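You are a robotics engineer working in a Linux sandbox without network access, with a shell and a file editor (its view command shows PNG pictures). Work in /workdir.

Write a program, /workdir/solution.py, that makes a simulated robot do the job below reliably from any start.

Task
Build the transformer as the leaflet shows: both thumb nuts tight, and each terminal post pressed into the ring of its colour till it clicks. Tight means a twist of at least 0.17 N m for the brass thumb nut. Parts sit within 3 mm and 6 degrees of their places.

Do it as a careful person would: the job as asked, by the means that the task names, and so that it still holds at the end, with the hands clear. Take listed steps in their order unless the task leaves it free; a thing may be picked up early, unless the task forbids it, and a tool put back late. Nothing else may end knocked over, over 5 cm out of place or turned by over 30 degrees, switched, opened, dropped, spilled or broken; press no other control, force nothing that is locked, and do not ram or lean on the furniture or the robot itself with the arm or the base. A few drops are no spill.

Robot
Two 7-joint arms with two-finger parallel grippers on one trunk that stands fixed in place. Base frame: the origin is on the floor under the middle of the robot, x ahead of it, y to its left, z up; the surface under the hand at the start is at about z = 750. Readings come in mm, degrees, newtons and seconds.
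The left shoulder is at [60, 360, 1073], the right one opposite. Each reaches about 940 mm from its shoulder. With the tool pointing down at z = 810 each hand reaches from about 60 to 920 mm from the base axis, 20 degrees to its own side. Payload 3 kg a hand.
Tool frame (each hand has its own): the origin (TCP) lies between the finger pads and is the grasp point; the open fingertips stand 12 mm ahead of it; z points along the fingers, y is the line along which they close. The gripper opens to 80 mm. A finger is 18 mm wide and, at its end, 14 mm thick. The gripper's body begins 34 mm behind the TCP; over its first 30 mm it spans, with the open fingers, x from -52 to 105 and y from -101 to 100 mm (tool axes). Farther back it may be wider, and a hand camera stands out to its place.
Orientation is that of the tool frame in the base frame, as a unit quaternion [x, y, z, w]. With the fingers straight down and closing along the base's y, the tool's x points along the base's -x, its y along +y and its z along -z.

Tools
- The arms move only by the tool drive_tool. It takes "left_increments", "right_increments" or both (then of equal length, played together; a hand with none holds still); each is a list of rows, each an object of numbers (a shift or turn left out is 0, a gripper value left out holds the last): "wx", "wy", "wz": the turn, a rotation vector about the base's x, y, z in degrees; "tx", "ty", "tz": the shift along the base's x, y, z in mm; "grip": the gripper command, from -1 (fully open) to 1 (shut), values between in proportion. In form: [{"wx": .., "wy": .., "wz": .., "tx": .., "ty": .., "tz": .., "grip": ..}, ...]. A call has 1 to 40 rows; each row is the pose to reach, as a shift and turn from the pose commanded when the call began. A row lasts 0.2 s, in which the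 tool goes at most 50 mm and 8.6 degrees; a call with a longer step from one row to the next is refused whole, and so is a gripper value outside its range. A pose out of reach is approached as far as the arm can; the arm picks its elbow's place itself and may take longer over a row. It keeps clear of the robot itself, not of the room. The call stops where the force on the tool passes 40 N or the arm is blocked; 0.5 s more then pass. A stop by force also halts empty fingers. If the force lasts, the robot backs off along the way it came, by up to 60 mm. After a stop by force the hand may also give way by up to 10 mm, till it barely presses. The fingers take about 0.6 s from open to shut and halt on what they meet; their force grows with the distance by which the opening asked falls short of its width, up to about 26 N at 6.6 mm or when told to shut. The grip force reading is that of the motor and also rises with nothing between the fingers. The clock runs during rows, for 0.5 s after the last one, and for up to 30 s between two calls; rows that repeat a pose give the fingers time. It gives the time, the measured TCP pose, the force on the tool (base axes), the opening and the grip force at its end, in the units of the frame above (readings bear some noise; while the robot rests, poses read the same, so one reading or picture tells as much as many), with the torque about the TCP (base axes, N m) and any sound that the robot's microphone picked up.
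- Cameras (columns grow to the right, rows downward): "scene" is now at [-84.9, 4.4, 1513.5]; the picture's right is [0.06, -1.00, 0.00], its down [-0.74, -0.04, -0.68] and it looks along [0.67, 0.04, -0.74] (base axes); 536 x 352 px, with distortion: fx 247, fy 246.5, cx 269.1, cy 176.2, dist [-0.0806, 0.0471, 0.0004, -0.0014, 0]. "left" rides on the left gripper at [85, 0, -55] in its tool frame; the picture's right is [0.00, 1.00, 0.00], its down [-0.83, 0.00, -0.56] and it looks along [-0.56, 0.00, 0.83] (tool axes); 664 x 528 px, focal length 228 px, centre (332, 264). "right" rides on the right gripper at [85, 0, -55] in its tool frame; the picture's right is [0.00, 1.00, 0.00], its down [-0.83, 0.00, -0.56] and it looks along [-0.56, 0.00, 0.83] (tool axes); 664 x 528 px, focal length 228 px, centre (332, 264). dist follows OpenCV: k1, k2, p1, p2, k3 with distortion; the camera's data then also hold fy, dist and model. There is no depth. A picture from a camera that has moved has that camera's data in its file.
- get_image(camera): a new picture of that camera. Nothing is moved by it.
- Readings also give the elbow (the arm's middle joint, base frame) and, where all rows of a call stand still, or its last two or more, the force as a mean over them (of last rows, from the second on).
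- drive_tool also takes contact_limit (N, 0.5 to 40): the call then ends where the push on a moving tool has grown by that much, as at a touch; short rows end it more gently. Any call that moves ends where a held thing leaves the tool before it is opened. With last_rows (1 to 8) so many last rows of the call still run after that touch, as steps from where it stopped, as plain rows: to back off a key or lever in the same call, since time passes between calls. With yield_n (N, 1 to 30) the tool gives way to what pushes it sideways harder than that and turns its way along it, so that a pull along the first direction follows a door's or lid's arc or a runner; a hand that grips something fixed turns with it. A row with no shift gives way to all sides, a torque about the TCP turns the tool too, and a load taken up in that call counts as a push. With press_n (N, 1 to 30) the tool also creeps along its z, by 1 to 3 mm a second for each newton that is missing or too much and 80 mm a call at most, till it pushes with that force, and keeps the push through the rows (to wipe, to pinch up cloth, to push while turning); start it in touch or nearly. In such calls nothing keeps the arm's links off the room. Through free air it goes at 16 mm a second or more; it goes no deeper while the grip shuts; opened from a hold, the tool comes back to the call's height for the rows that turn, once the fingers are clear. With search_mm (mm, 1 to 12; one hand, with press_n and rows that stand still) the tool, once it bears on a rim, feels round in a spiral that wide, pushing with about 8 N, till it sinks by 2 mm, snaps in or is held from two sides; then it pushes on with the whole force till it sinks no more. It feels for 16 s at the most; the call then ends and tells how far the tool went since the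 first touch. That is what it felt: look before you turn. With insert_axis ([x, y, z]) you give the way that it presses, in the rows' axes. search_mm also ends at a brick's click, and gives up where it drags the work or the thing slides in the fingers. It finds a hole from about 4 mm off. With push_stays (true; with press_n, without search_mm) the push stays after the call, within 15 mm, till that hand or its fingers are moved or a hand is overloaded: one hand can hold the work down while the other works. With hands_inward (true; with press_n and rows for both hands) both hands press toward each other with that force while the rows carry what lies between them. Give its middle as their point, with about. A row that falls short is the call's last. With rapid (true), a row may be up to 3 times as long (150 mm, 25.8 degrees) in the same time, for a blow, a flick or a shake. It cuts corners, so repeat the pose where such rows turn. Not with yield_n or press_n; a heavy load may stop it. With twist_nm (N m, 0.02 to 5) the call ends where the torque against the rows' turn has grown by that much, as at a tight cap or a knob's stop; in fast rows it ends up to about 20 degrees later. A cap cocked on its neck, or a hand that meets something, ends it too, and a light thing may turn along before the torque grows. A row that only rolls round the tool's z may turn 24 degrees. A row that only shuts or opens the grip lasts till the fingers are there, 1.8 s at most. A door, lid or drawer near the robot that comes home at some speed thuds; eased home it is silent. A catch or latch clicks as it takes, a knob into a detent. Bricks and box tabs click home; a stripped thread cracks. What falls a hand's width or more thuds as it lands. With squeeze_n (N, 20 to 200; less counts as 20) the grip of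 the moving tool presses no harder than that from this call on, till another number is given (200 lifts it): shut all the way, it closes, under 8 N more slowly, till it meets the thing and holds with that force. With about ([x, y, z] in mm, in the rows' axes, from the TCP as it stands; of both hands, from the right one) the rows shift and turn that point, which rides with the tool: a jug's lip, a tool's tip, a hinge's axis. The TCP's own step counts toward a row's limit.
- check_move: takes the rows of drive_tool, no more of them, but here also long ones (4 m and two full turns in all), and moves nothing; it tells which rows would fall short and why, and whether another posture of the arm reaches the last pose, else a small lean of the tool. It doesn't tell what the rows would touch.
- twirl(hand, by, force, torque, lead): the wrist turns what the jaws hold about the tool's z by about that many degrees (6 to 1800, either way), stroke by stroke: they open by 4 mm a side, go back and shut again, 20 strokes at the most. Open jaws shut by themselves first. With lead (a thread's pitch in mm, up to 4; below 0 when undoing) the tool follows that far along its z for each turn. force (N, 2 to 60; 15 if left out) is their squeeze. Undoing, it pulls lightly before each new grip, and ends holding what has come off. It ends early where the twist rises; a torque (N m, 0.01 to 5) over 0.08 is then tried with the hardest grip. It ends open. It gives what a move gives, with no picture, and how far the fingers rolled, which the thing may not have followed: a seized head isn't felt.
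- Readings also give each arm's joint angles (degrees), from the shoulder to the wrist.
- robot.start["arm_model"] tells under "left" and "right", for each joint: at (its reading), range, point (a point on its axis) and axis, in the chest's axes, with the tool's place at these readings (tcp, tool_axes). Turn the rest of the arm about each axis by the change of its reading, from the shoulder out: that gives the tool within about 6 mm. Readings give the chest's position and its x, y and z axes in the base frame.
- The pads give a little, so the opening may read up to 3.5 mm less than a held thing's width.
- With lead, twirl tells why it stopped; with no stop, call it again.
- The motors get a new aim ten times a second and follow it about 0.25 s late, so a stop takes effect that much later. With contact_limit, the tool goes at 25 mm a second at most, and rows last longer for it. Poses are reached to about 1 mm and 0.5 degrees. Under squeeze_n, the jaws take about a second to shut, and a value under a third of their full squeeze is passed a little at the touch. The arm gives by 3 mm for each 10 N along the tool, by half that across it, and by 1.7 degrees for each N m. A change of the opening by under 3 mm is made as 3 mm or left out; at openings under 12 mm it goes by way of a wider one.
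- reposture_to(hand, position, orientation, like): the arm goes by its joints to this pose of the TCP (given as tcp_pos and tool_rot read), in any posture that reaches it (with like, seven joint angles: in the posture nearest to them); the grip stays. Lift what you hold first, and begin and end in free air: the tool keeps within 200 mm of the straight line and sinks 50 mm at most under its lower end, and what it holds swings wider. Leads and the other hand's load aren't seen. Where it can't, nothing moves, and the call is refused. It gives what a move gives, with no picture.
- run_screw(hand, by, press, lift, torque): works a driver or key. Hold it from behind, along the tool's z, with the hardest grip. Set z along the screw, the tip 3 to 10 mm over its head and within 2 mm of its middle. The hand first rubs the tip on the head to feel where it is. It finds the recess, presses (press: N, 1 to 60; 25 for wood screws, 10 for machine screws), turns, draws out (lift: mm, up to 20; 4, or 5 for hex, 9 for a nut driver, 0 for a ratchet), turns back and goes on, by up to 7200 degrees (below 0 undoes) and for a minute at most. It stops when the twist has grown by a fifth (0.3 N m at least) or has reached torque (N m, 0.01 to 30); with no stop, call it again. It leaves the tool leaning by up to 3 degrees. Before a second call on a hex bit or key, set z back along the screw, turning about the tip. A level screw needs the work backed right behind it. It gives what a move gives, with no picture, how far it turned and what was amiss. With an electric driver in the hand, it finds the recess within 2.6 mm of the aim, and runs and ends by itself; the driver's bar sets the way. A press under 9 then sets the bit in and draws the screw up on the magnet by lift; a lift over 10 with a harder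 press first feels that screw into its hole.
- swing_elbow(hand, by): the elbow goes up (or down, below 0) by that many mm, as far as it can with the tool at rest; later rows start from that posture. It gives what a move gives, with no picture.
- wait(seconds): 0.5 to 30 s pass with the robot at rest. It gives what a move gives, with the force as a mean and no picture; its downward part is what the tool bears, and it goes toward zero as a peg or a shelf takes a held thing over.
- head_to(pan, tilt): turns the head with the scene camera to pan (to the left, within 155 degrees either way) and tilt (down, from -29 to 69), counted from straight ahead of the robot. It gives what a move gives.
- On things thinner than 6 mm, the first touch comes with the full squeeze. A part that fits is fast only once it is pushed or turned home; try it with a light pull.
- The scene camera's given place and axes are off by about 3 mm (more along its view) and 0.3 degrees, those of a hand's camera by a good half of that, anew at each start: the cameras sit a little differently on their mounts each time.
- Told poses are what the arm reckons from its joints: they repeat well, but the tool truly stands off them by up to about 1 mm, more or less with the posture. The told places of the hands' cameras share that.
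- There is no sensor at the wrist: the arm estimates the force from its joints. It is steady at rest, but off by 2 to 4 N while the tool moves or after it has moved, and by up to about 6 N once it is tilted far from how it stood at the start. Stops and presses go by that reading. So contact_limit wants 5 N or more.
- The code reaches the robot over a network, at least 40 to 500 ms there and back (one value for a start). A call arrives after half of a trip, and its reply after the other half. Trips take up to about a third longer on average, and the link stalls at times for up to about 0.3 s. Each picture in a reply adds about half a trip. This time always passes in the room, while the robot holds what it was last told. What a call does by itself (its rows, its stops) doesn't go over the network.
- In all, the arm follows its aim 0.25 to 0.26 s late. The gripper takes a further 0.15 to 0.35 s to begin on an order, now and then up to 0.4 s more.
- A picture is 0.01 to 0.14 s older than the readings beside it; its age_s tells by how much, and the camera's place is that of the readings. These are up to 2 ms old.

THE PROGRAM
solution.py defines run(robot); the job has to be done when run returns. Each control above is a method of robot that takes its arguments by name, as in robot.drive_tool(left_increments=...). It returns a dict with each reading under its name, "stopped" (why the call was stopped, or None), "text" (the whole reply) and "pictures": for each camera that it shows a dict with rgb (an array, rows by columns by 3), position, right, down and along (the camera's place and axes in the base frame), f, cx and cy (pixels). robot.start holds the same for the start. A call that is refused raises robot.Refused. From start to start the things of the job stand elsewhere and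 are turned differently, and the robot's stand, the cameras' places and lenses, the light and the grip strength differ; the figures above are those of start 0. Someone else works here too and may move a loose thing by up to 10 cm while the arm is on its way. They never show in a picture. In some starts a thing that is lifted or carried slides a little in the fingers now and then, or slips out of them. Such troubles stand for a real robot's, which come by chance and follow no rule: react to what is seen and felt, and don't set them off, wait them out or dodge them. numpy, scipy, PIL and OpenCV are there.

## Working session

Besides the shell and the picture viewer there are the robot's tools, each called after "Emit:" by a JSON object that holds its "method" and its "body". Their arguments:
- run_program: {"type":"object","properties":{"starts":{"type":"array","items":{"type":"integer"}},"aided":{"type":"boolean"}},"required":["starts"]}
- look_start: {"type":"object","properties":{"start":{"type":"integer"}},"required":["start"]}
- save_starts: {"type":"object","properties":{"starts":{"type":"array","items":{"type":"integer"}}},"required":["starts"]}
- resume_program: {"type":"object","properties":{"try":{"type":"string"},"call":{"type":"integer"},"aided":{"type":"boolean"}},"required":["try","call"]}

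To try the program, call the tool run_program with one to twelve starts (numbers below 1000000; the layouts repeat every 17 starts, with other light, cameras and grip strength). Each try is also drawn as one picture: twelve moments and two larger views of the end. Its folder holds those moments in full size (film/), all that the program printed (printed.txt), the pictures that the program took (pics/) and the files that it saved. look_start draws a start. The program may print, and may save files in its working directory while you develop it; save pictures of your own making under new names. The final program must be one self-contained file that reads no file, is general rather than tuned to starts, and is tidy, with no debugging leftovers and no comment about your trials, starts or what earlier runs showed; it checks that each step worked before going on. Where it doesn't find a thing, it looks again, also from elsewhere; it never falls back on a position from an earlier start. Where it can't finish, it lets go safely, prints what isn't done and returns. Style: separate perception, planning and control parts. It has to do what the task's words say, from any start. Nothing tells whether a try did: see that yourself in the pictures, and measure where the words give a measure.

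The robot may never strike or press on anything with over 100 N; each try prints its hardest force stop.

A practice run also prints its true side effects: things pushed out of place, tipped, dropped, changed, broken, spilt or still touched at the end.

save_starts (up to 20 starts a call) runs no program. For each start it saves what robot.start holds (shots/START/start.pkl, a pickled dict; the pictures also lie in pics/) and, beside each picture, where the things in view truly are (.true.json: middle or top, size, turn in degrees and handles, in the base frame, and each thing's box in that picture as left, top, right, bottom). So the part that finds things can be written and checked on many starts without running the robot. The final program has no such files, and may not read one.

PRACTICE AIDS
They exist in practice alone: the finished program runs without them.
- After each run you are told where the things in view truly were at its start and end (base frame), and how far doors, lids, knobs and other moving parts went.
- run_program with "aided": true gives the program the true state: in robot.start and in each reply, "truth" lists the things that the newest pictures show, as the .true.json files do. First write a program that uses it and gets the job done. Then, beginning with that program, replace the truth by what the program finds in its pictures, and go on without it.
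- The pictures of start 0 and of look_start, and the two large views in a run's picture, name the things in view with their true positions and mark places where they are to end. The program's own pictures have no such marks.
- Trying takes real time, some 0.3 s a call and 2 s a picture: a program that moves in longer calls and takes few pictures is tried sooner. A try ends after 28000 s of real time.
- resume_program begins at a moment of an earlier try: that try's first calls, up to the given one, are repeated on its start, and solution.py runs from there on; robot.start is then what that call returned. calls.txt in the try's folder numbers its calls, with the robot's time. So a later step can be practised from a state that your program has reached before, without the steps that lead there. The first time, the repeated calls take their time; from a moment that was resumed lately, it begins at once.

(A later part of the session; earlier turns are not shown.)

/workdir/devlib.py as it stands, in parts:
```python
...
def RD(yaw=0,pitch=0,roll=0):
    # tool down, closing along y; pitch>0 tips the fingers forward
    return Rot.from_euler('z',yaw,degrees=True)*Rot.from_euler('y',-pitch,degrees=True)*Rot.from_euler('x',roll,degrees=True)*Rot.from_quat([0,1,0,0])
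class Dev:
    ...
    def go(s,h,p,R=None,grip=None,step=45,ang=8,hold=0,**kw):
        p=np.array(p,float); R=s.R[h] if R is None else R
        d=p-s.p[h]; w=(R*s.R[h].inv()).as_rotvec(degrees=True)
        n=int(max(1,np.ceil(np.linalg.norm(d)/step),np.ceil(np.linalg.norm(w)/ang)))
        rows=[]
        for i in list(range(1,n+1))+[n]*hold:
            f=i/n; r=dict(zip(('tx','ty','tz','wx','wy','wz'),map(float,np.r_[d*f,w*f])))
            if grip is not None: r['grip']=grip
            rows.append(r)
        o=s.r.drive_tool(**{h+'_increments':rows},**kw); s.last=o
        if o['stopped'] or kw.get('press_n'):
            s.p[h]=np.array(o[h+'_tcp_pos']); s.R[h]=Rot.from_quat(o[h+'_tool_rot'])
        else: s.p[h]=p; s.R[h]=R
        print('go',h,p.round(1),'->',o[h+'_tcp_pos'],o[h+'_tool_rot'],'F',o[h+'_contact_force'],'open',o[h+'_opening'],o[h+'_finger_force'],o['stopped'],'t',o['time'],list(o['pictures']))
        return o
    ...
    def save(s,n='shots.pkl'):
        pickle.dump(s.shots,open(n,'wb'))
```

View /workdir/v.png

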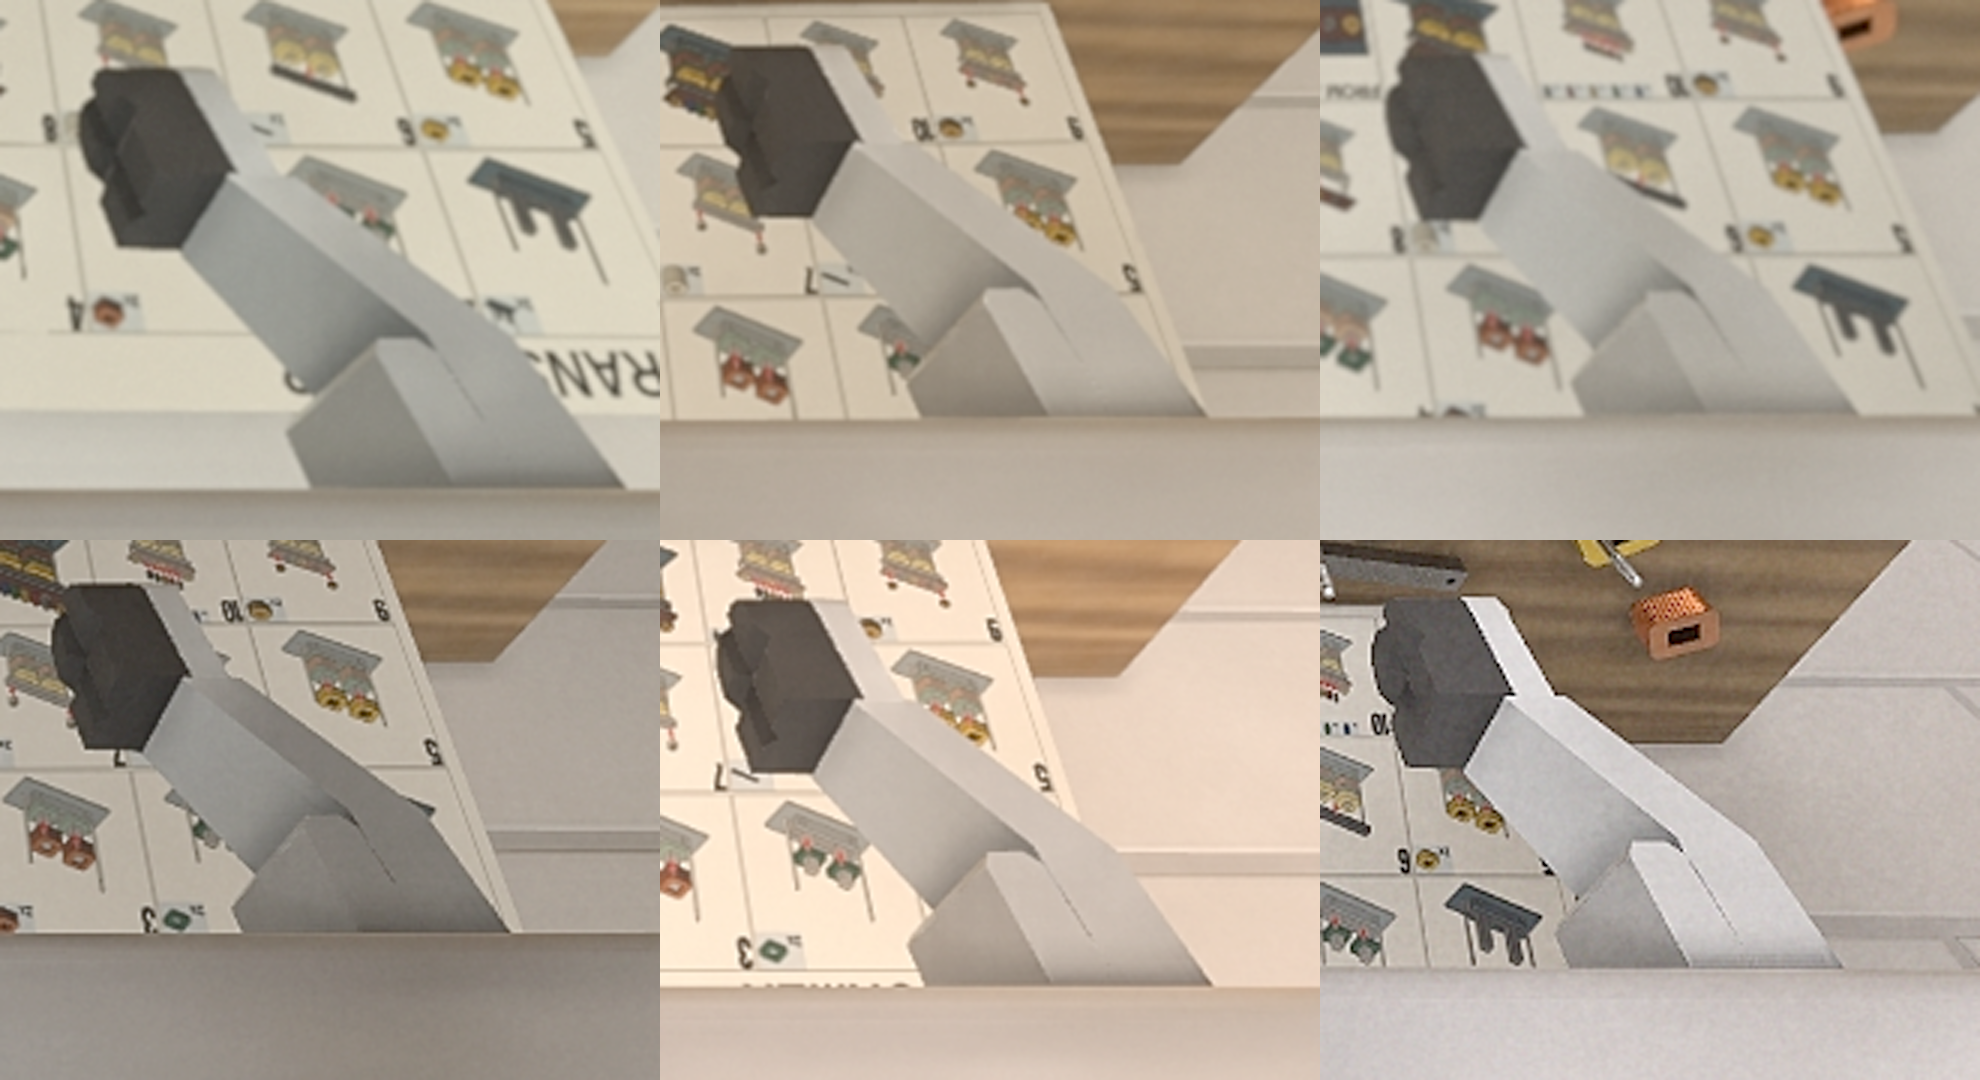

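```bash
cd /workdir; sed -i "s/        print('go',h/        if getattr(s,'v',0) or o['stopped']: print('go',h/" devlib.py; cat devlib.py - > solution.py <<'E'
def run(robot):
    d=Dev(robot)
    core=[t for t in robot.start['truth'] if 'transformer' in t['name']][0]['centre']
    cx,cy=core[:2]
    def shot(h,tag):
        d.shot(h); d.shots[-1][1]['tag']=tag; d.shots[-1][1]['read']={k:v for k,v in d.last.items() if k not in('pictures','truth','text')}
    for h,sg in(('left',1),('right',-1)):
        d.go(h,[450,sg*400,1050])
    for h,sg in(('left',1),('right',-1)):
        d.go(h,[400,sg*300,960],RD(0,-25)); shot(h,'fing')
        d.go(h,[400,sg*300,960],RD(0,-25),grip=0,hold=3); shot(h,'fing')
        d.go(h,[400,sg*300,960],RD(0,-25),grip=0.6,hold=3); shot(h,'fing')
        ys=(380,130) if sg>0 else (-430,-150)
        for x,y in ((480,ys[0]),(480,ys[1]),(740,ys[1]),(740,ys[0])):
            d.go(h,[x,y,980],RD(0),grip=-1); shot(h,'survey')
        for dx,dy,z,yaw,pitch in ((0,0,950,0,0),(0,0,950,60,0),(0,0,950,-60,0),(-90,0,900,0,25)):
            d.go(h,[cx+dx,cy+dy,950],RD(yaw,pitch)); 
            if z!=950: d.go(h,[cx+dx,cy+dy,z],RD(yaw,pitch))
            shot(h,'core')
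        d.go(h,[450,sg*400,1050],RD(0))
    d.go('right',[cx,cy-60,1010],RD(0,35)); shot('right','leaflet')
    d.save()
E
```

```text
(no output)
```

Emit:
{"method": "run_program", "body": {"starts": [0,2,5,9,10,11], "aided": true}}

```text
start 0: the program ran to its end; ended at 69 s after 52 calls; force stops 0; side effects: none; picture: runs/005_start0/film.png
truly, at the start (base frame, mm): transformer core middle [648.0, 70.0, 820.0], turned -90.0 degrees; green spacer middle [519.0, 54.0, 755.0], turned 163.0 degrees; green spacer middle [604.0, 451.0, 755.0], turned 80.0 degrees; bare copper coil middle [440.0, 293.0, 762.0], turned -12.0 degrees; bare copper coil middle [561.0, 286.0, 762.0], turned -32.0 degrees; green spacer middle [703.0, 446.0, 755.0], turned 32.0 degrees; green spacer middle [552.0, 155.0, 755.0], turned 72.0 degrees; taped coil middle [468.0, 374.0, 760.0], turned -138.0 degrees; taped coil middle [465.0, 172.0, 760.0], turned -140.0 degrees; core yoke middle [765.0, 194.0, 758.0], turned 93.0 degrees; porcelain sleeve middle [585.0, -148.0, 757.0], turned 4.0 degrees; porcelain sleeve middle [531.0, -223.0, 757.0], turned -112.0 degrees; terminal board middle [708.0, -162.0, 766.0], turned -91.0 degrees; brass thumb nut middle [425.0, -211.0, 757.0], turned -24.0 degrees; brass thumb nut middle [782.0, -71.0, 757.0], turned -67.0 degrees; green terminal post middle [737.0, 36.0, 757.0], turned -92.0 degrees
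truly, at the end (base frame, mm): transformer core middle [648.0, 70.0, 820.0], turned -90.0 degrees; green spacer middle [519.0, 54.0, 755.0], turned 163.0 degrees; green spacer middle [604.0, 451.0, 755.0], turned 80.0 degrees; bare copper coil middle [440.0, 293.0, 762.0], turned -12.0 degrees; bare copper coil middle [561.0, 286.0, 762.0], turned -32.0 degrees; green spacer middle [703.0, 446.0, 755.0], turned 32.0 degrees; green spacer middle [552.0, 155.0, 755.0], turned 72.0 degrees; taped coil middle [468.0, 374.0, 760.0], turned -138.0 degrees; taped coil middle [465.0, 172.0, 760.0], turned -140.0 degrees; core yoke middle [765.0, 194.0, 758.0], turned 93.0 degrees; porcelain sleeve middle [585.0, -148.0, 757.0], turned 4.0 degrees; porcelain sleeve middle [531.0, -223.0, 757.0], turned -112.0 degrees; terminal board middle [708.0, -162.0, 766.0], turned -91.0 degrees; brass thumb nut middle [425.0, -211.0, 757.0], turned -24.0 degrees; brass thumb nut middle [782.0, -71.0, 757.0], turned -67.0 degrees; green terminal post middle [737.0, 36.0, 757.0], turned -92.0 degrees

start 2: the program ran to its end; ended at 71 s after 52 calls; force stops 0; side effects: none; picture: runs/005_start2/film.png
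truly, at the start (base frame, mm): transformer core middle [645.0, 17.0, 820.0], turned -97.0 degrees; green spacer middle [523.0, 65.0, 755.0], turned -45.0 degrees; green spacer middle [464.0, 261.0, 755.0], turned -53.0 degrees; bare copper coil middle [640.0, 342.0, 762.0], turned 124.0 degrees; bare copper coil middle [882.0, 284.0, 762.0], turned 31.0 degrees; green spacer middle [671.0, 426.0, 755.0], turned 68.0 degrees; green spacer middle [704.0, 191.0, 755.0], turned -73.0 degrees; taped coil middle [532.0, 367.0, 760.0], turned 128.0 degrees; taped coil middle [529.0, 161.0, 760.0], turned 56.0 degrees; core yoke middle [752.0, 31.0, 758.0], turned -89.0 degrees; porcelain sleeve middle [604.0, 179.0, 757.0], turned 94.0 degrees; porcelain sleeve middle [465.0, -43.0, 757.0], turned -96.0 degrees; terminal board middle [728.0, -230.0, 766.0], turned -90.0 degrees; brass thumb nut middle [794.0, -350.0, 757.0], turned 99.0 degrees; brass thumb nut middle [484.0, -237.0, 757.0], turned -104.0 degrees; green terminal post middle [743.0, -94.0, 757.0], turned -170.0 degrees
truly, at the end (base frame, mm): transformer core middle [645.0, 17.0, 820.0], turned -97.0 degrees; green spacer middle [523.0, 65.0, 755.0], turned -45.0 degrees; green spacer middle [464.0, 261.0, 755.0], turned -53.0 degrees; bare copper coil middle [640.0, 342.0, 762.0], turned 124.0 degrees; bare copper coil middle [882.0, 284.0, 762.0], turned 31.0 degrees; green spacer middle [671.0, 426.0, 755.0], turned 68.0 degrees; green spacer middle [704.0, 191.0, 755.0], turned -73.0 degrees; taped coil middle [532.0, 367.0, 760.0], turned 128.0 degrees; taped coil middle [529.0, 161.0, 760.0], turned 56.0 degrees; core yoke middle [752.0, 31.0, 758.0], turned -89.0 degrees; porcelain sleeve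 middle [604.0, 179.0, 757.0], turned 94.0 degrees; terminal board middle [728.0, -230.0, 766.0], turned -90.0 degrees; brass thumb nut middle [794.0, -350.0, 757.0], turned 99.0 degrees; brass thumb nut middle [484.0, -237.0, 757.0], turned -104.0 degrees; green terminal post middle [743.0, -94.0, 757.0], turned -170.0 degrees; black terminal post middle [794.0, -148.0, 757.0], turned -134.0 degrees

start 5: the program ran to its end; ended at 64 s after 52 calls; force stops 0; side effects: none; picture: runs/005_start5/film.png
truly, at the start (base frame, mm): transformer core middle [693.0, -35.0, 820.0], turned 95.0 degrees; green spacer middle [569.0, 68.0, 755.0], turned 23.0 degrees; green spacer middle [606.0, 299.0, 755.0], turned -148.0 degrees; bare copper coil middle [716.0, 115.0, 762.0], turned -95.0 degrees; bare copper coil middle [684.0, 282.0, 762.0], turned -92.0 degrees; green spacer middle [639.0, 202.0, 755.0], turned 39.0 degrees; green spacer middle [780.0, 250.0, 755.0], turned 50.0 degrees; taped coil middle [800.0, 353.0, 760.0], turned -51.0 degrees; taped coil middle [793.0, -3.0, 760.0], turned 91.0 degrees; core yoke middle [485.0, -16.0, 758.0], turned 90.0 degrees; porcelain sleeve middle [630.0, -271.0, 757.0], turned 133.0 degrees; porcelain sleeve middle [806.0, -137.0, 757.0], turned -60.0 degrees; terminal board middle [789.0, -261.0, 766.0], turned -93.0 degrees; brass thumb nut middle [753.0, -430.0, 757.0], turned -77.0 degrees; brass thumb nut middle [544.0, -295.0, 757.0], turned -115.0 degrees; green terminal post middle [607.0, -359.0, 757.0], turned 82.0 degrees
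truly, at the end (base frame, mm): transformer core middle [693.0, -35.0, 820.0], turned 95.0 degrees; green spacer middle [569.0, 68.0, 755.0], turned 23.0 degrees; green spacer middle [606.0, 299.0, 755.0], turned -148.0 degrees; bare copper coil middle [716.0, 115.0, 762.0], turned -95.0 degrees; bare copper coil middle [684.0, 282.0, 762.0], turned -92.0 degrees; green spacer middle [639.0, 202.0, 755.0], turned 39.0 degrees; green spacer middle [780.0, 250.0, 755.0], turned 50.0 degrees; taped coil middle [800.0, 353.0, 760.0], turned -51.0 degrees; taped coil middle [793.0, -3.0, 760.0], turned 91.0 degrees; core yoke middle [485.0, -16.0, 758.0], turned 90.0 degrees; porcelain sleeve middle [630.0, -271.0, 757.0], turned 133.0 degrees; porcelain sleeve middle [806.0, -137.0, 757.0], turned -60.0 degrees; terminal board middle [789.0, -261.0, 766.0], turned -93.0 degrees; brass thumb nut middle [753.0, -430.0, 757.0], turned -77.0 degrees; brass thumb nut middle [544.0, -295.0, 757.0], turned -115.0 degrees; black terminal post middle [852.0, -309.0, 757.0], turned 157.0 degrees

start 9: the program ran to its end; ended at 79 s after 52 calls; force stops 0; side effects: none; picture: runs/005_start9/film.png
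truly, at the start (base frame, mm): transformer core middle [646.0, -30.0, 820.0], turned -89.0 degrees; green spacer middle [451.0, -42.0, 755.0], turned 37.0 degrees; green spacer middle [460.0, 145.0, 755.0], turned 104.0 degrees; bare copper coil middle [645.0, 175.0, 762.0], turned 80.0 degrees; bare copper coil middle [626.0, 319.0, 762.0], turned 63.0 degrees; green spacer middle [548.0, -25.0, 755.0], turned 179.0 degrees; green spacer middle [710.0, 275.0, 755.0], turned -1.0 degrees; taped coil middle [793.0, 278.0, 760.0], turned -179.0 degrees; taped coil middle [745.0, 114.0, 760.0], turned 169.0 degrees; core yoke middle [784.0, -29.0, 758.0], turned -89.0 degrees; porcelain sleeve middle [575.0, -185.0, 757.0], turned 59.0 degrees; porcelain sleeve middle [459.0, -304.0, 757.0], turned 174.0 degrees; terminal board middle [721.0, -286.0, 766.0], turned -90.0 degrees; brass thumb nut middle [845.0, -279.0, 757.0], turned -19.0 degrees; brass thumb nut middle [797.0, -206.0, 757.0], turned 44.0 degrees; green terminal post middle [550.0, -299.0, 757.0], turned 142.0 degrees
truly, at the end (base frame, mm): transformer core middle [646.0, -30.0, 820.0], turned -89.0 degrees; green spacer middle [451.0, -42.0, 755.0], turned 37.0 degrees; green spacer middle [460.0, 145.0, 755.0], turned 104.0 degrees; bare copper coil middle [645.0, 175.0, 762.0], turned 80.0 degrees; bare copper coil middle [626.0, 319.0, 762.0], turned 63.0 degrees; green spacer middle [548.0, -25.0, 755.0], turned 179.0 degrees; green spacer middle [710.0, 275.0, 755.0], turned -1.0 degrees; taped coil middle [793.0, 278.0, 760.0], turned -179.0 degrees; taped coil middle [745.0, 114.0, 760.0], turned 169.0 degrees; core yoke middle [784.0, -29.0, 758.0], turned -89.0 degrees; porcelain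 sleeve middle [575.0, -185.0, 757.0], turned 59.0 degrees; porcelain sleeve middle [459.0, -304.0, 757.0], turned 174.0 degrees; terminal board middle [721.0, -286.0, 766.0], turned -90.0 degrees; brass thumb nut middle [845.0, -279.0, 757.0], turned -19.0 degrees; brass thumb nut middle [797.0, -206.0, 757.0], turned 44.0 degrees; green terminal post middle [550.0, -299.0, 757.0], turned 142.0 degrees

start 10: the program ran to its end; ended at 64 s after 52 calls; force stops 0; side effects: none; picture: runs/005_start10/film.png
truly, at the start (base frame, mm): transformer core middle [703.0, 6.0, 820.0], turned -86.0 degrees; green spacer middle [503.0, 73.0, 755.0], turned 56.0 degrees; green spacer middle [559.0, 191.0, 755.0], turned 107.0 degrees; bare copper coil middle [684.0, 360.0, 762.0], turned -129.0 degrees; bare copper coil middle [894.0, 278.0, 762.0], turned 27.0 degrees; green spacer middle [665.0, 146.0, 755.0], turned -180.0 degrees; green spacer middle [436.0, 198.0, 755.0], turned 155.0 degrees; taped coil middle [647.0, 238.0, 760.0], turned -141.0 degrees; taped coil middle [786.0, 182.0, 760.0], turned -144.0 degrees; core yoke middle [828.0, 4.0, 758.0], turned -99.0 degrees; porcelain sleeve middle [586.0, 5.0, 757.0], turned -91.0 degrees; porcelain sleeve middle [571.0, -133.0, 757.0], turned 61.0 degrees; terminal board middle [806.0, -281.0, 766.0], turned -98.0 degrees; brass thumb nut middle [549.0, -54.0, 757.0], turned -168.0 degrees; brass thumb nut middle [777.0, -451.0, 757.0], turned 28.0 degrees; green terminal post middle [502.0, -11.0, 757.0], turned -19.0 degrees
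truly, at the end (base frame, mm): transformer core middle [703.0, 6.0, 820.0], turned -86.0 degrees; green spacer middle [503.0, 73.0, 755.0], turned 56.0 degrees; green spacer middle [559.0, 191.0, 755.0], turned 107.0 degrees; bare copper coil middle [684.0, 360.0, 762.0], turned -129.0 degrees; bare copper coil middle [894.0, 278.0, 762.0], turned 27.0 degrees; green spacer middle [665.0, 146.0, 755.0], turned -180.0 degrees; green spacer middle [436.0, 198.0, 755.0], turned 155.0 degrees; taped coil middle [647.0, 238.0, 760.0], turned -141.0 degrees; taped coil middle [786.0, 182.0, 760.0], turned -144.0 degrees; core yoke middle [828.0, 4.0, 758.0], turned -99.0 degrees; porcelain sleeve middle [586.0, 5.0, 757.0], turned -91.0 degrees; porcelain sleeve middle [571.0, -133.0, 757.0], turned 61.0 degrees; terminal board middle [806.0, -281.0, 766.0], turned -98.0 degrees; brass thumb nut middle [549.0, -54.0, 757.0], turned -168.0 degrees; brass thumb nut middle [777.0, -451.0, 757.0], turned 28.0 degrees; black terminal post middle [728.0, -154.0, 757.0], turned -112.0 degrees

start 11: the program ran to its end; ended at 67 s after 52 calls; force stops 0; side effects: none; picture: runs/005_start11/film.png
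truly, at the start (base frame, mm): transformer core middle [704.0, -123.0, 820.0], turned -102.0 degrees; green spacer middle [653.0, 287.0, 755.0], turned -136.0 degrees; green spacer middle [533.0, 179.0, 755.0], turned 54.0 degrees; bare copper coil middle [568.0, -167.0, 762.0], turned -177.0 degrees; bare copper coil middle [524.0, 58.0, 762.0], turned 27.0 degrees; green spacer middle [634.0, 105.0, 755.0], turned -140.0 degrees; green spacer middle [615.0, 199.0, 755.0], turned 102.0 degrees; taped coil middle [752.0, 191.0, 760.0], turned -170.0 degrees; taped coil middle [770.0, 62.0, 760.0], turned 133.0 degrees; core yoke middle [494.0, -38.0, 758.0], turned 15.0 degrees; porcelain sleeve middle [588.0, -347.0, 757.0], turned -31.0 degrees; porcelain sleeve middle [759.0, -570.0, 757.0], turned 173.0 degrees; terminal board middle [728.0, -380.0, 766.0], turned -90.0 degrees; brass thumb nut middle [797.0, -289.0, 757.0], turned 27.0 degrees; brass thumb nut middle [559.0, -498.0, 757.0], turned -67.0 degrees; green terminal post middle [680.0, -365.0, 757.0], turned 85.0 degrees
truly, at the end (base frame, mm): transformer core middle [704.0, -123.0, 820.0], turned -102.0 degrees; green spacer middle [653.0, 287.0, 755.0], turned -136.0 degrees; green spacer middle [533.0, 179.0, 755.0], turned 54.0 degrees; bare copper coil middle [568.0, -167.0, 762.0], turned -177.0 degrees; bare copper coil middle [524.0, 58.0, 762.0], turned 27.0 degrees; green spacer middle [634.0, 105.0, 755.0], turned -140.0 degrees; green spacer middle [615.0, 199.0, 755.0], turned 102.0 degrees; taped coil middle [752.0, 191.0, 760.0], turned -170.0 degrees; taped coil middle [770.0, 62.0, 760.0], turned 133.0 degrees; core yoke middle [494.0, -38.0, 758.0], turned 15.0 degrees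; porcelain sleeve middle [588.0, -347.0, 757.0], turned -31.0 degrees; porcelain sleeve middle [759.0, -570.0, 757.0], turned 173.0 degrees; terminal board middle [728.0, -380.0, 766.0], turned -90.0 degrees; brass thumb nut middle [797.0, -289.0, 757.0], turned 27.0 degrees; brass thumb nut middle [559.0, -498.0, 757.0], turned -67.0 degrees; green terminal post middle [680.0, -365.0, 757.0], turned 85.0 degrees
```

```bash
mkdir -p /workdir/src; cd /workdir; cat > src/a_geom.py <<'E'
# ----------------------------------------------------------------------------
# Geometry helpers. A pose is a 4 x 4 matrix; lengths are mm, angles degrees.
# ----------------------------------------------------------------------------

def pose(position=(0, 0, 0), rotation=None):
    out = np.eye(4)
    out[:3, 3] = position
    if rotation is not None:
        out[:3, :3] = rotation
    return out


def turn(axis, degrees):
    return Rotation.from_euler(axis, degrees, degrees=True).as_matrix()


def from_rotvec(vector):
    return Rotation.from_rotvec(vector, degrees=True).as_matrix()


def to_rotvec(rotation):
    return Rotation.from_matrix(rotation).as_rotvec(degrees=True)


def flat(x, y, z, yaw):
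    """The pose of something that stands level."""
    return pose((x, y, z), turn("z", yaw))


def inverse(frame):
    return pose(-frame[:3, :3].T @ frame[:3, 3], frame[:3, :3].T)


def apply(frame, points):
    return np.asarray(points, float) @ frame[:3, :3].T + frame[:3, 3]


def shifted(frame, shift):
    return pose(frame[:3, 3] + shift, frame[:3, :3])


def raised(frame, height):
    return shifted(frame, (0, 0, height))


def nudged(frame, step):
    """The frame after a shift step[:3] and a turn step[3:] in its own axes."""
    return frame @ pose(step[:3], from_rotvec(step[3:]))


def heading(vector):
    return float(np.degrees(np.arctan2(vector[1], vector[0])))


def direction(degrees):
    return np.array([np.cos(np.radians(degrees)), np.sin(np.radians(degrees)), 0.0])


def wrap(degrees, period=360.0):
    return (degrees + period / 2) % period - period / 2


def angle_between(a, b):
    return float(np.degrees(np.arccos(np.clip(np.dot(a, b) / norm(a) / norm(b), -1, 1))))


def hand_down(yaw=0.0, lean=0.0):
    """Tool axes with the camera facing the heading yaw. A lean above 0 tips the
    fingers toward that heading and lowers the camera; below 0 it raises it."""
    return turn("z", yaw) @ turn("y", 180.0 - lean)


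E
cat > src/b_view.py <<'E'
# ----------------------------------------------------------------------------
# Perception: pictures, and the fitting of outlines to them
# ----------------------------------------------------------------------------

CAMERA_PITCH = np.arctan2(85.0, 125.0)
CAMERA_MOUNT = pose((85, 0, -55), np.array([
    [0, 1, 0],
    [-np.cos(CAMERA_PITCH), 0, -np.sin(CAMERA_PITCH)],
    [-np.sin(CAMERA_PITCH), 0, np.cos(CAMERA_PITCH)]]).T)


class View:
    """A hand camera's picture, with the tool pose that it was taken from."""

    def __init__(self, picture, opening, mount=CAMERA_MOUNT):
        axes = np.array([picture[k] for k in ("right", "down", "along")], float).T
        told = pose(picture["position"], Rotation.from_matrix(axes).as_matrix())
        self.tool = told @ inverse(CAMERA_MOUNT)
        self.camera = self.tool @ mount
        self.opening = opening
        self.focal = picture["f"]
        self.centre = np.array([picture["cx"], picture["cy"]]) - 0.5
        self.rgb = np.asarray(picture["rgb"], np.float32)
        self.smooth = cv2.GaussianBlur(self.rgb, (0, 0), 0.7)
        self.free = self._free_of_gripper()

    @property
    def eye(self):
        return self.camera[:3, 3]

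    def project(self, points):
        local = (np.asarray(points, float) - self.eye) @ self.camera[:3, :3]
        return self.focal * local[..., :2] / np.maximum(local[..., 2:], 1e-3) + self.centre

    def on_level(self, pixels, height):
        """Where the rays through these pixels meet a level plane."""
        plane = (np.asarray(pixels, float) - self.centre) / self.focal
        rays = np.concatenate([plane, np.ones_like(plane[..., :1])], -1) @ self.camera[:3, :3].T
        return self.eye + rays * ((height - self.eye[2]) / np.minimum(rays[..., 2:], -1e-3))

    def sample(self, pixels, image=None):
        pixels = np.asarray(pixels, np.float32)
        grid = pixels.reshape(-1, pixels.shape[-2], 2)
        image = self.smooth if image is None else image
        values = cv2.remap(image, grid[..., 0], grid[..., 1], cv2.INTER_LINEAR)
        return values.reshape(pixels.shape[:-1] + image.shape[2:])

    def shows(self, pixels):
        """Which of these pixels lie in the picture and are not hidden by the hand."""
        return self.sample(pixels, self.free) > 0.99

    def _free_of_gripper(self):
        free = np.zeros(self.rgb.shape[:2], np.float32)
        free[3:-3, 3:-3] = 1
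        half = self.opening / 2
        solids = [box_corners((-20, 20), (-105, 105), (-50, -33))]
        for side in (-1, 1):
            pad = box_corners((-9.5, 9.5), (side * (half - 0.5), side * (half + 15)), (-6.5, 12.5))
            root = box_corners((-11, 11), (side * (half + 11), side * (half + 28)), (-36, -24))
            solids += [pad, np.vstack([pad[(pad[:, 2] < 0) & (abs(pad[:, 1]) > half + 1)]
                                       - (0, side * 6, 0), pad[abs(pad[:, 1]) > half + 1], root])]
        for corners in solids:
            hull = cv2.convexHull(np.round(self.project(apply(self.tool, corners))).astype(np.int32))
            cv2.fillConvexPoly(free, hull, 0)
        return free


def box_corners(xs, ys, zs):
    return np.array(list(itertools.product(xs, ys, zs)), float)


class Edges:
    """Points on the edges of a thing, with the direction of the edge at each."""

    def __init__(self, points, tangents):
        self.points = np.asarray(points, float).reshape(-1, 3)
        self.tangents = np.asarray(tangents, float).reshape(-1, 3)

    def __add__(self, other):
        return Edges(np.vstack([self.points, other.points]), np.vstack([self.tangents, other.tangents]))

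    def __getitem__(self, chosen):
        return Edges(self.points[chosen], self.tangents[chosen])

    def __len__(self):
        return len(self.points)

    def moved(self, frame):
        return Edges(apply(frame, self.points), self.tangents @ frame[:3, :3].T)


NO_EDGES = Edges([], [])


def line(start, end, count=None):
    start, end = np.array(start, float), np.array(end, float)
    count = count or max(2, int(norm(end - start) / 1.5))
    share = (np.arange(count)[:, None] + 0.5) / count
    return Edges(start + share * (end - start), np.tile((end - start) / norm(end - start), (count, 1)))


def circle(x, y, z, radius, count=24):
    angle = (np.arange(count) + 0.5) * 2 * np.pi / count
    cos, sin, zero = np.cos(angle), np.sin(angle), 0 * angle
    return Edges(np.c_[x + radius * cos, y + radius * sin, zero + z], np.c_[-sin, cos, zero])


def rectangle(half_x, half_y, z, corner=1.5, x=0.0, spacing=1.5):
    """A level rectangle, less its corners."""
    a, b = half_x - corner, half_y - corner
    na, nb = max(2, int(2 * a / spacing)), max(2, int(2 * b / spacing))
    return (line((x - a, -half_y, z), (x + a, -half_y, z), na) + line((x + half_x, -b, z), (x + half_x, b, z), nb)
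            + line((x + a, half_y, z), (x - a, half_y, z), na) + line((x - half_x, b, z), (x - half_x, -b, z), nb))


def image_normals(view, edges):
    pixels = view.project(edges.points)
    along = view.project(edges.points + 0.2 * edges.tangents) - pixels
    along /= np.maximum(norm(along, axis=1, keepdims=True), 1e-9)
    return pixels, np.c_[along[:, 1], -along[:, 0]]


def find_edges(view, edges, reach):
    """For each edge point, the nearest sharp change of colour across the edge: its
    pixel, the direction across, and how much it is to be trusted (0 to 1)."""
    pixels, normals = image_normals(view, edges)
    offsets = np.arange(-reach - 1.5, reach + 1.51, 0.5)
    profile = view.sample(pixels[:, None] + offsets[:, None] * normals[:, None])
    change = norm(profile[:, 2:] - profile[:, :-2], axis=2)
    offsets, inner = offsets[2:-2], change[:, 1:-1]
    peaks = (inner >= change[:, :-2]) & (inner >= change[:, 2:])
    best = np.argmax(peaks * np.sqrt(inner) * np.exp(-0.5 * (offsets / reach) ** 2), axis=1)
    rows = np.arange(len(best))
    before, at, after = (change[rows, best + k] for k in range(3))
    fine = 0.25 * (before - after) / np.minimum(before - 2 * at + after, -1e-6)
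    found = pixels + (offsets[best] + np.clip(fine, -0.25, 0.25))[:, None] * normals
    level = np.maximum(profile.mean(axis=(1, 2)), 30.0)
    return found, normals, peaks[rows, best] * np.clip((at / level - 0.03) / 0.10, 0, 1)


def fit_edges(predict, count, prior, reaches=(4, 3, 2, 1.5, 1.5)):
    """Adjust `count` numbers, starting at 0, till the predicted edges lie on the pictured
    ones. predict(numbers) gives a list of (view, edges), always of the same points;
    prior is how far each number is expected to be off. Returns the numbers and the
    share of the points that found their edge."""
    numbers, support = np.zeros(count), 0.0
    stiffness = np.diag(1.0 / np.broadcast_to(prior, count) ** 2)
    for reach in reaches:
        found = [find_edges(view, edges, reach) for view, edges in predict(numbers)]
        targets, normals, trust = (np.concatenate(part) for part in zip(*found))

        def misses(values):
            pixels = np.vstack([view.project(edges.points) for view, edges in predict(values)])
            return np.sum((pixels - targets) * normals, axis=1)

        miss = misses(numbers)
        slope = np.stack([(misses(numbers + 0.01 * unit) - miss) / 0.01 for unit in np.eye(count)], 1)
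        step = np.zeros(count)
        for scale in (reach, reach / 2, reach / 3, reach / 3):
            weight = trust / (1 + ((miss + slope @ step) / scale) ** 2) ** 2
            step = -np.linalg.solve(slope.T @ (slope * weight[:, None]) + stiffness,
                                    slope.T @ (weight * miss) + stiffness @ numbers)
        numbers = numbers + step
        support = float(np.mean((trust > 0.25) & (abs(miss + slope @ step) < 0.8)))
    return numbers, support


E
cat > src/0_head.py <<'E'
"""Builds the transformer kit as its leaflet shows."""
import itertools
import re

import cv2
import numpy as np
from numpy.linalg import norm
from scipy import ndimage
from scipy.spatial.transform import Rotation


E
cat > load.py <<'E'
import glob,pickle,json,sys
for _f in sorted(glob.glob('/workdir/src/*.py')): exec(compile(open(_f).read(),_f,'exec'))
np.set_printoptions(precision=2,suppress=True,linewidth=160)
def gam(im,g=0.7): return (255*(np.clip(im,0,255)/255.)**g).astype('u1')
def draw(view,edges_list,z=4,pad=15,size=None):
    P=[view.project(e.points) for e in edges_list]; A=np.vstack(P)
    lo=np.maximum(np.floor(A.min(0)-pad),0).astype(int); hi=np.minimum(np.ceil(A.max(0)+pad),[664,528]).astype(int)
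    if (hi-lo).min()<5: lo=np.array([0,0]);hi=np.array([664,528])
    if size: z=size/max(hi-lo)
    im=gam(cv2.resize(view.rgb[lo[1]:hi[1],lo[0]:hi[0],::-1],None,fx=z,fy=z,interpolation=cv2.INTER_CUBIC))
    for p,c in zip(P,[(255,0,255),(255,255,0),(0,255,0),(0,0,255)]*9):
        for q in p: cv2.circle(im,tuple(np.clip(np.round(((q-lo+.5)*z-.5)*16),-1e6,1e6).astype(int)),18,c,-1,shift=4)
    return im[::-1,::-1]
def tile(ims,n,name='v.png'):
    h=max(i.shape[0] for i in ims); w=max(i.shape[1] for i in ims)
    out=np.zeros((h*((len(ims)+n-1)//n),w*n,3),'u1')
    for k,i in enumerate(ims): out[k//n*h:k//n*h+i.shape[0],k%n*w:k%n*w+i.shape[1]]=i
    cv2.imwrite(name,out)
def shots(run):
    return [(c,o['tag'],o['pictures'][c],o['read'][c+'_opening'],o) for c,o in pickle.load(open(f'runs/{run}/shots.pkl','rb'))]
E
cat > t1.py <<'E'
from load import *
def pad_edges(op,d=(9.5,8.75,-5.9,12.0,17.5,-34.5)):
    D,X,Z0,Z1,BX,BZ=d; e=NO_EDGES
    for s in(-1,1):
        y=s*(op/2+D); yi=s*(op/2+3)
        e=e+line((X,y,Z0+1.5),(X,y,Z1-2),14)+line((X-1.5,y,Z0),(-X+1.5,y,Z0),10)+line((-X,yi,Z0),(-X,y-s,Z0),6)+line((X,yi,Z1),(X,y-s,Z1),6)
    return e
ims=[]
for s in(0,9):
  for c,tag,p,op,o in shots(f'005_start{s}')[:3]:
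    v=View(p,op); e=pad_edges(op).moved(v.tool)
    e=e[v.project(e.points)[:,0]>332]
    ims.append(draw(v,[e],z=6,pad=25))
tile(ims,3)
E
python3 t1.py
```

```text
(no output)
```

View /workdir/v.png

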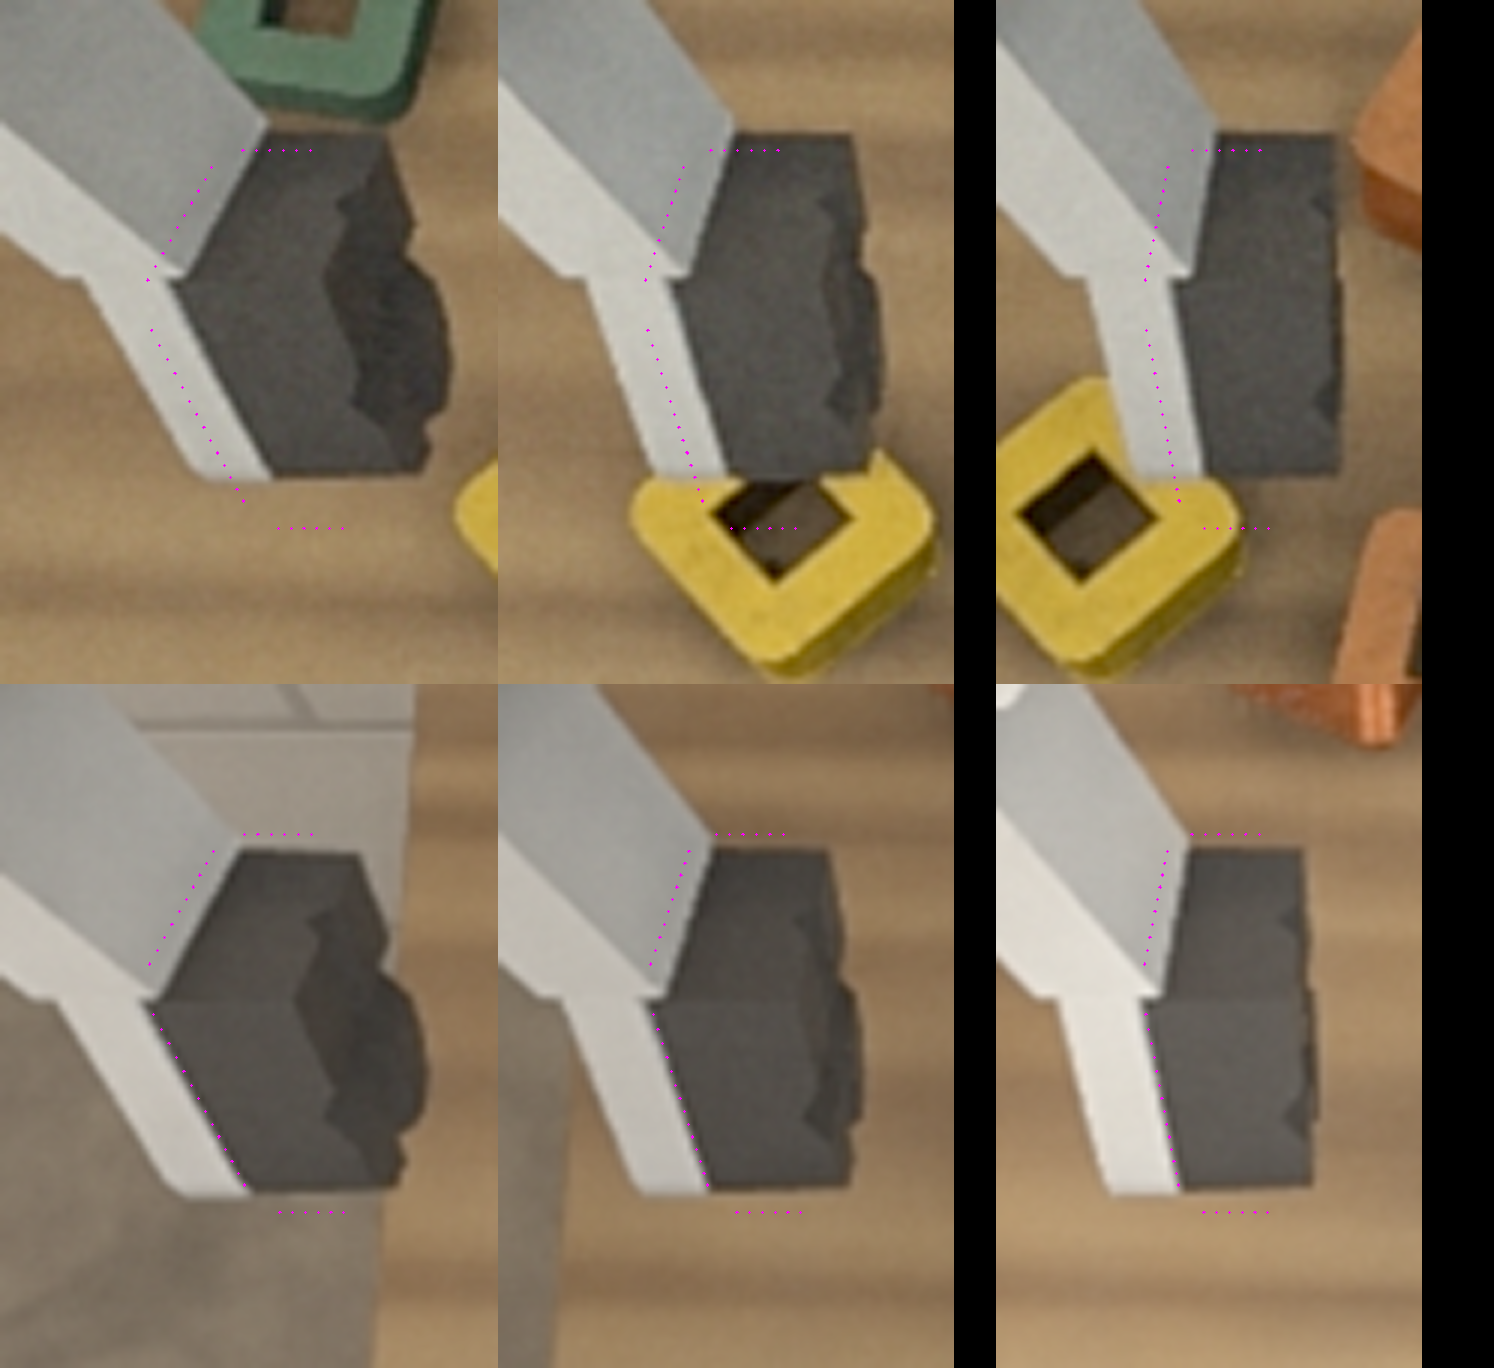

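```bash
cd /workdir; cat > src/c_shape.py <<'E'
class Prism:
    """A convex polygon (anticlockwise) drawn out along z."""

    def __init__(self, polygon, bottom, top, rims=("top", "bottom"), sides=True, spacing=1.5):
        self.polygon, self.bottom, self.top = np.array(polygon, float), bottom, top
        self.sides, self.spacing = sides, spacing
        following = np.roll(self.polygon, -1, axis=0)
        along = (following - self.polygon) / norm(following - self.polygon, axis=1, keepdims=True)
        self.outward = np.c_[along[:, 1], -along[:, 0], 0 * along[:, 0]]
        self.normals = np.vstack([self.outward, (0, 0, 1), (0, 0, -1)])
        self.offsets = np.r_[np.sum(self.outward[:, :2] * self.polygon, axis=1), top, -bottom]
        self.rims = NO_EDGES
        for rim in rims:
            z = top if rim == "top" else bottom
            for a, b in zip(self.polygon, following):
                self.rims += line((*a, z), (*b, z), max(1, round(norm(b - a) / spacing)))

    def edges(self, eye):
        """The rims, and the two sides as they are seen from the eye."""
        edges = self.rims
        if self.sides:
            facing = self.outward @ eye > self.offsets[:-2]
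            for corner in self.polygon[facing != np.roll(facing, 1)]:
                edges += line((*corner, self.bottom + 1), (*corner, self.top - 1),
                              max(2, int((self.top - self.bottom) / self.spacing)))
        return edges

    def hides(self, points, eye, margin=-0.25):
        room = self.offsets + margin - points @ self.normals.T
        rate = (eye - points) @ self.normals.T
        share = room / np.where(abs(rate) < 1e-9, 1e-9, rate)
        enters = np.max(np.where(rate < 0, share, 0), axis=1)
        leaves = np.min(np.where(rate >= 0, share, 1), axis=1)
        return np.maximum(enters, 0) < leaves


def round_section(radius, x=0.0, count=32):
    angle = (np.arange(count) + 0.5) * 2 * np.pi / count
    return np.c_[x + radius * np.cos(angle), radius * np.sin(angle)]


def box_section(half_x, half_y, corner=0.0, x=0.0):
    arc = np.linspace(0, np.pi / 2, 5) if corner else np.zeros(1)
    quarters = [np.c_[x + sx * (half_x - corner) + corner * np.cos(arc + k * np.pi / 2),
                      sy * (half_y - corner) + corner * np.sin(arc + k * np.pi / 2)]
                for k, (sx, sy) in enumerate(((1, 1), (-1, 1), (-1, -1), (1, -1)))]
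    return np.vstack(quarters)


class Shape:
    """A thing as prisms, with further edges such as the rims of its holes."""

    def __init__(self, prisms, marks=NO_EDGES):
        self.prisms, self.marks = prisms, marks

    def hides(self, frame, points, eye, margin=-0.25):
        back = inverse(frame)
        points, eye = apply(back, points), apply(back, eye)
        return np.any([prism.hides(points, eye, margin) for prism in self.prisms], axis=0)

    def visible(self, frame, view, others=()):
        """The edges, in the thing's own axes, that the view shows; others are
        (shape, frame) of things that may stand in the way."""
        eye = apply(inverse(frame), view.eye)
        edges = sum((prism.edges(eye) for prism in self.prisms), self.marks)
        points = apply(frame, edges.points)
        shown = ~self.hides(frame, points, view.eye) & view.shows(view.project(points))
        for shape, where in others:
            shown &= ~shape.hides(where, points, view.eye, 0.3)
        return edges[shown]


E
cat > t2.py <<'E'
from load import *
PD=np.array([8.75,9.3,8.6,-5.9,-5.7,10.5])
def pad_edges(op,d=PD):
    X,D1,D2,Z0,Z3,Z4=d; e=NO_EDGES
    for s in(-1,1):
        y=s*op/2
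        e=e+line((X,y+s*D1,-4.5),(X,y+s*D1,8.5),14)+line((7,y+s*D2,Z0),(-7,y+s*D2,Z0),10)+line((-8.75,y+s*2.5,Z3),(-8.75,y+s*7,Z3),6)+line((X,y+s*2.5,Z4),(X,y+s*8,Z4),6)
    return e
def coarse(v):
    e=pad_edges(v.opening).moved(v.tool); g=np.log(v.smooth.mean(2)+8)
    best=[]
    px,n=image_normals(v,e)
    for half in(slice(0,36),slice(36,72)):
        p=px[half]; nn=n[half]; nn=nn*np.sign(np.sum((p-p.mean(0))*nn,1))[:,None]
        sh=np.array(list(itertools.product(np.arange(-22,22.1,1),repeat=2)))
        sc=np.clip(v.sample(p+sh[:,None]+1.5*nn,g)-v.sample(p+sh[:,None]-1.5*nn,g),-.5,.5).mean(1)
        best.append(p+sh[sc.argmax()])
    return e,np.vstack(best)
def mount_of(x): return nudged(CAMERA_MOUNT,x)
def setm(v,x): v.camera=v.tool@mount_of(x); return v
class Cam:  # light view with a different mount
    def __init__(s,v,x): s.__dict__.update(v.__dict__); s.camera=v.tool@mount_of(x)
for k in('project','sample','shows','eye'): setattr(Cam,k,getattr(View,k))
from scipy.optimize import least_squares
def cal(views,d=PD):
    cs=[coarse(v) for v in views]
    x0=least_squares(lambda x:np.concatenate([(Cam(v,np.r_[x,0,0,0]).project(e.points)-t).ravel() for v,(e,t) in zip(views,cs)]),np.zeros(3),loss='soft_l1').x
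    x0=np.r_[x0,0,0,0]
    x,sup=fit_edges(lambda x:[(Cam(v,x0+x),pad_edges(v.opening,d).moved(v.tool)) for v in views],6,[10,10,10,.05,.05,.3])
    return x0+x,sup
def core_shape(d):
    bz,lx,lh,lz,rx,rr,bx,by=d
    return Shape([Prism(box_section(bx,by,2),0,bz,rims=('top',),sides=False,spacing=3)]+[Prism(box_section(lh,lh,0,s*lx),30,lz,rims=('top',),spacing=2) for s in(-1,1)]+[Prism(round_section(rr,s*rx),30,120,rims=(),spacing=3) for s in(-1,1)]+[Prism(box_section(68,20),6,27,rims=(),sides=False)])
CD=np.array([6,36,10.5,93,76,2.6,95,45.])
if __name__=='__main__':
  ims=[]
  for s in(0,2,5,9,10,11):
    S=shots(f'005_start{s}')
    core=[t for t in S[0][4]['truth']+json.load(open(f'shots/{s}/pics/000_scene.true.json'))['things'] if 'transformer' in t['name']][0]
    for h in('left','right'):
        F=[View(p,op) for c,tag,p,op,o in S if c==h and tag=='fing']
        x,sup=cal(F); print(s,h,x,round(sup,2),cal(F[:1])[0],cal(F[2:])[0])
        if s in(0,10) and h=='right':
            for c,tag,p,op,o in S:
                if c==h and tag=='core':
                    v=View(p,op,mount_of(x)); T=flat(*core['centre'][:2],750,core['yaw'])
                    ims.append(draw(v,[core_shape(CD).visible(T,v).moved(T)],size=500))
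  tile(ims,4)
E
python3 t2.py
```

```text
0 left [ 1.62 -1.29  0.18  0.    0.   -0.07] 0.62 [ 1.8  -1.11 -0.14  0.    0.    0.07] [ 1.65 -1.24  0.42  0.    0.    0.02]
0 right [-1.66 -0.48  4.4   0.    0.   -0.03] 0.62 [-1.7  -0.35  4.28  0.   -0.   -0.07] [-1.7  -2.43  1.25 -0.   -0.   -0.03]
2 left [ 2.14 -1.21 -2.25  0.   -0.   -0.16] 0.58 [ 2.27 -0.99 -2.65  0.   -0.   -0.02] [ 2.21 -1.24 -2.12  0.   -0.   -0.04]
2 right [-2.39 -0.86 -2.57  0.    0.    0.14] 0.56 [-2.42 -0.57 -2.85  0.    0.    0.08] [-2.57 -2.91 -6.3  -0.    0.    0.02]
5 left [ 1.29 -0.68  1.98  0.    0.    0.05] 0.61 [ 1.36 -0.55  1.9   0.    0.    0.06] [ 1.33 -2.82 -1.63 -0.    0.    0.02]
5 right [ 0.52 -0.06 -2.97  0.    0.   -0.06] 0.65 [ 0.54  0.22 -3.13  0.   -0.   -0.08] [ 0.58 -2.03 -6.61 -0.   -0.   -0.01]
9 left [-0.29  0.37 -0.63  0.    0.    0.17] 0.6 [-0.34  0.64 -0.86  0.    0.    0.11] [-0.42 -1.62 -4.26 -0.    0.    0.06]
9 right [ 0.2  -0.38  1.1   0.   -0.    0.02] 0.64 [ 0.12 -0.12  0.85  0.   -0.   -0.04] [ 0.21 -2.35 -2.37 -0.    0.    0.03]
10 left [ 0.07 -0.26  3.39  0.    0.   -0.  ] 0.6 [ 0.04 -0.02  3.1   0.   -0.   -0.04] [ 0.01 -2.38 -0.34 -0.    0.   -0.02]
10 right [-0.31 -0.67 -1.21  0.   -0.   -0.24] 0.6 [-0.29 -0.38 -1.62  0.   -0.   -0.17] [-0.22 -2.79 -5.02 -0.   -0.   -0.09]
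11 left [ 1.97  0.31  0.91  0.   -0.    0.03] 0.64 [1.98 0.46 0.72 0.   0.   0.04] [1.97 0.38 1.26 0.   0.   0.02]
11 right [ 3.51  1.93 -1.18  0.    0.    0.02] 0.63 [ 3.56  2.15 -1.6   0.    0.    0.04] [ 3.49  2.11 -0.71  0.   -0.   -0.01]
```

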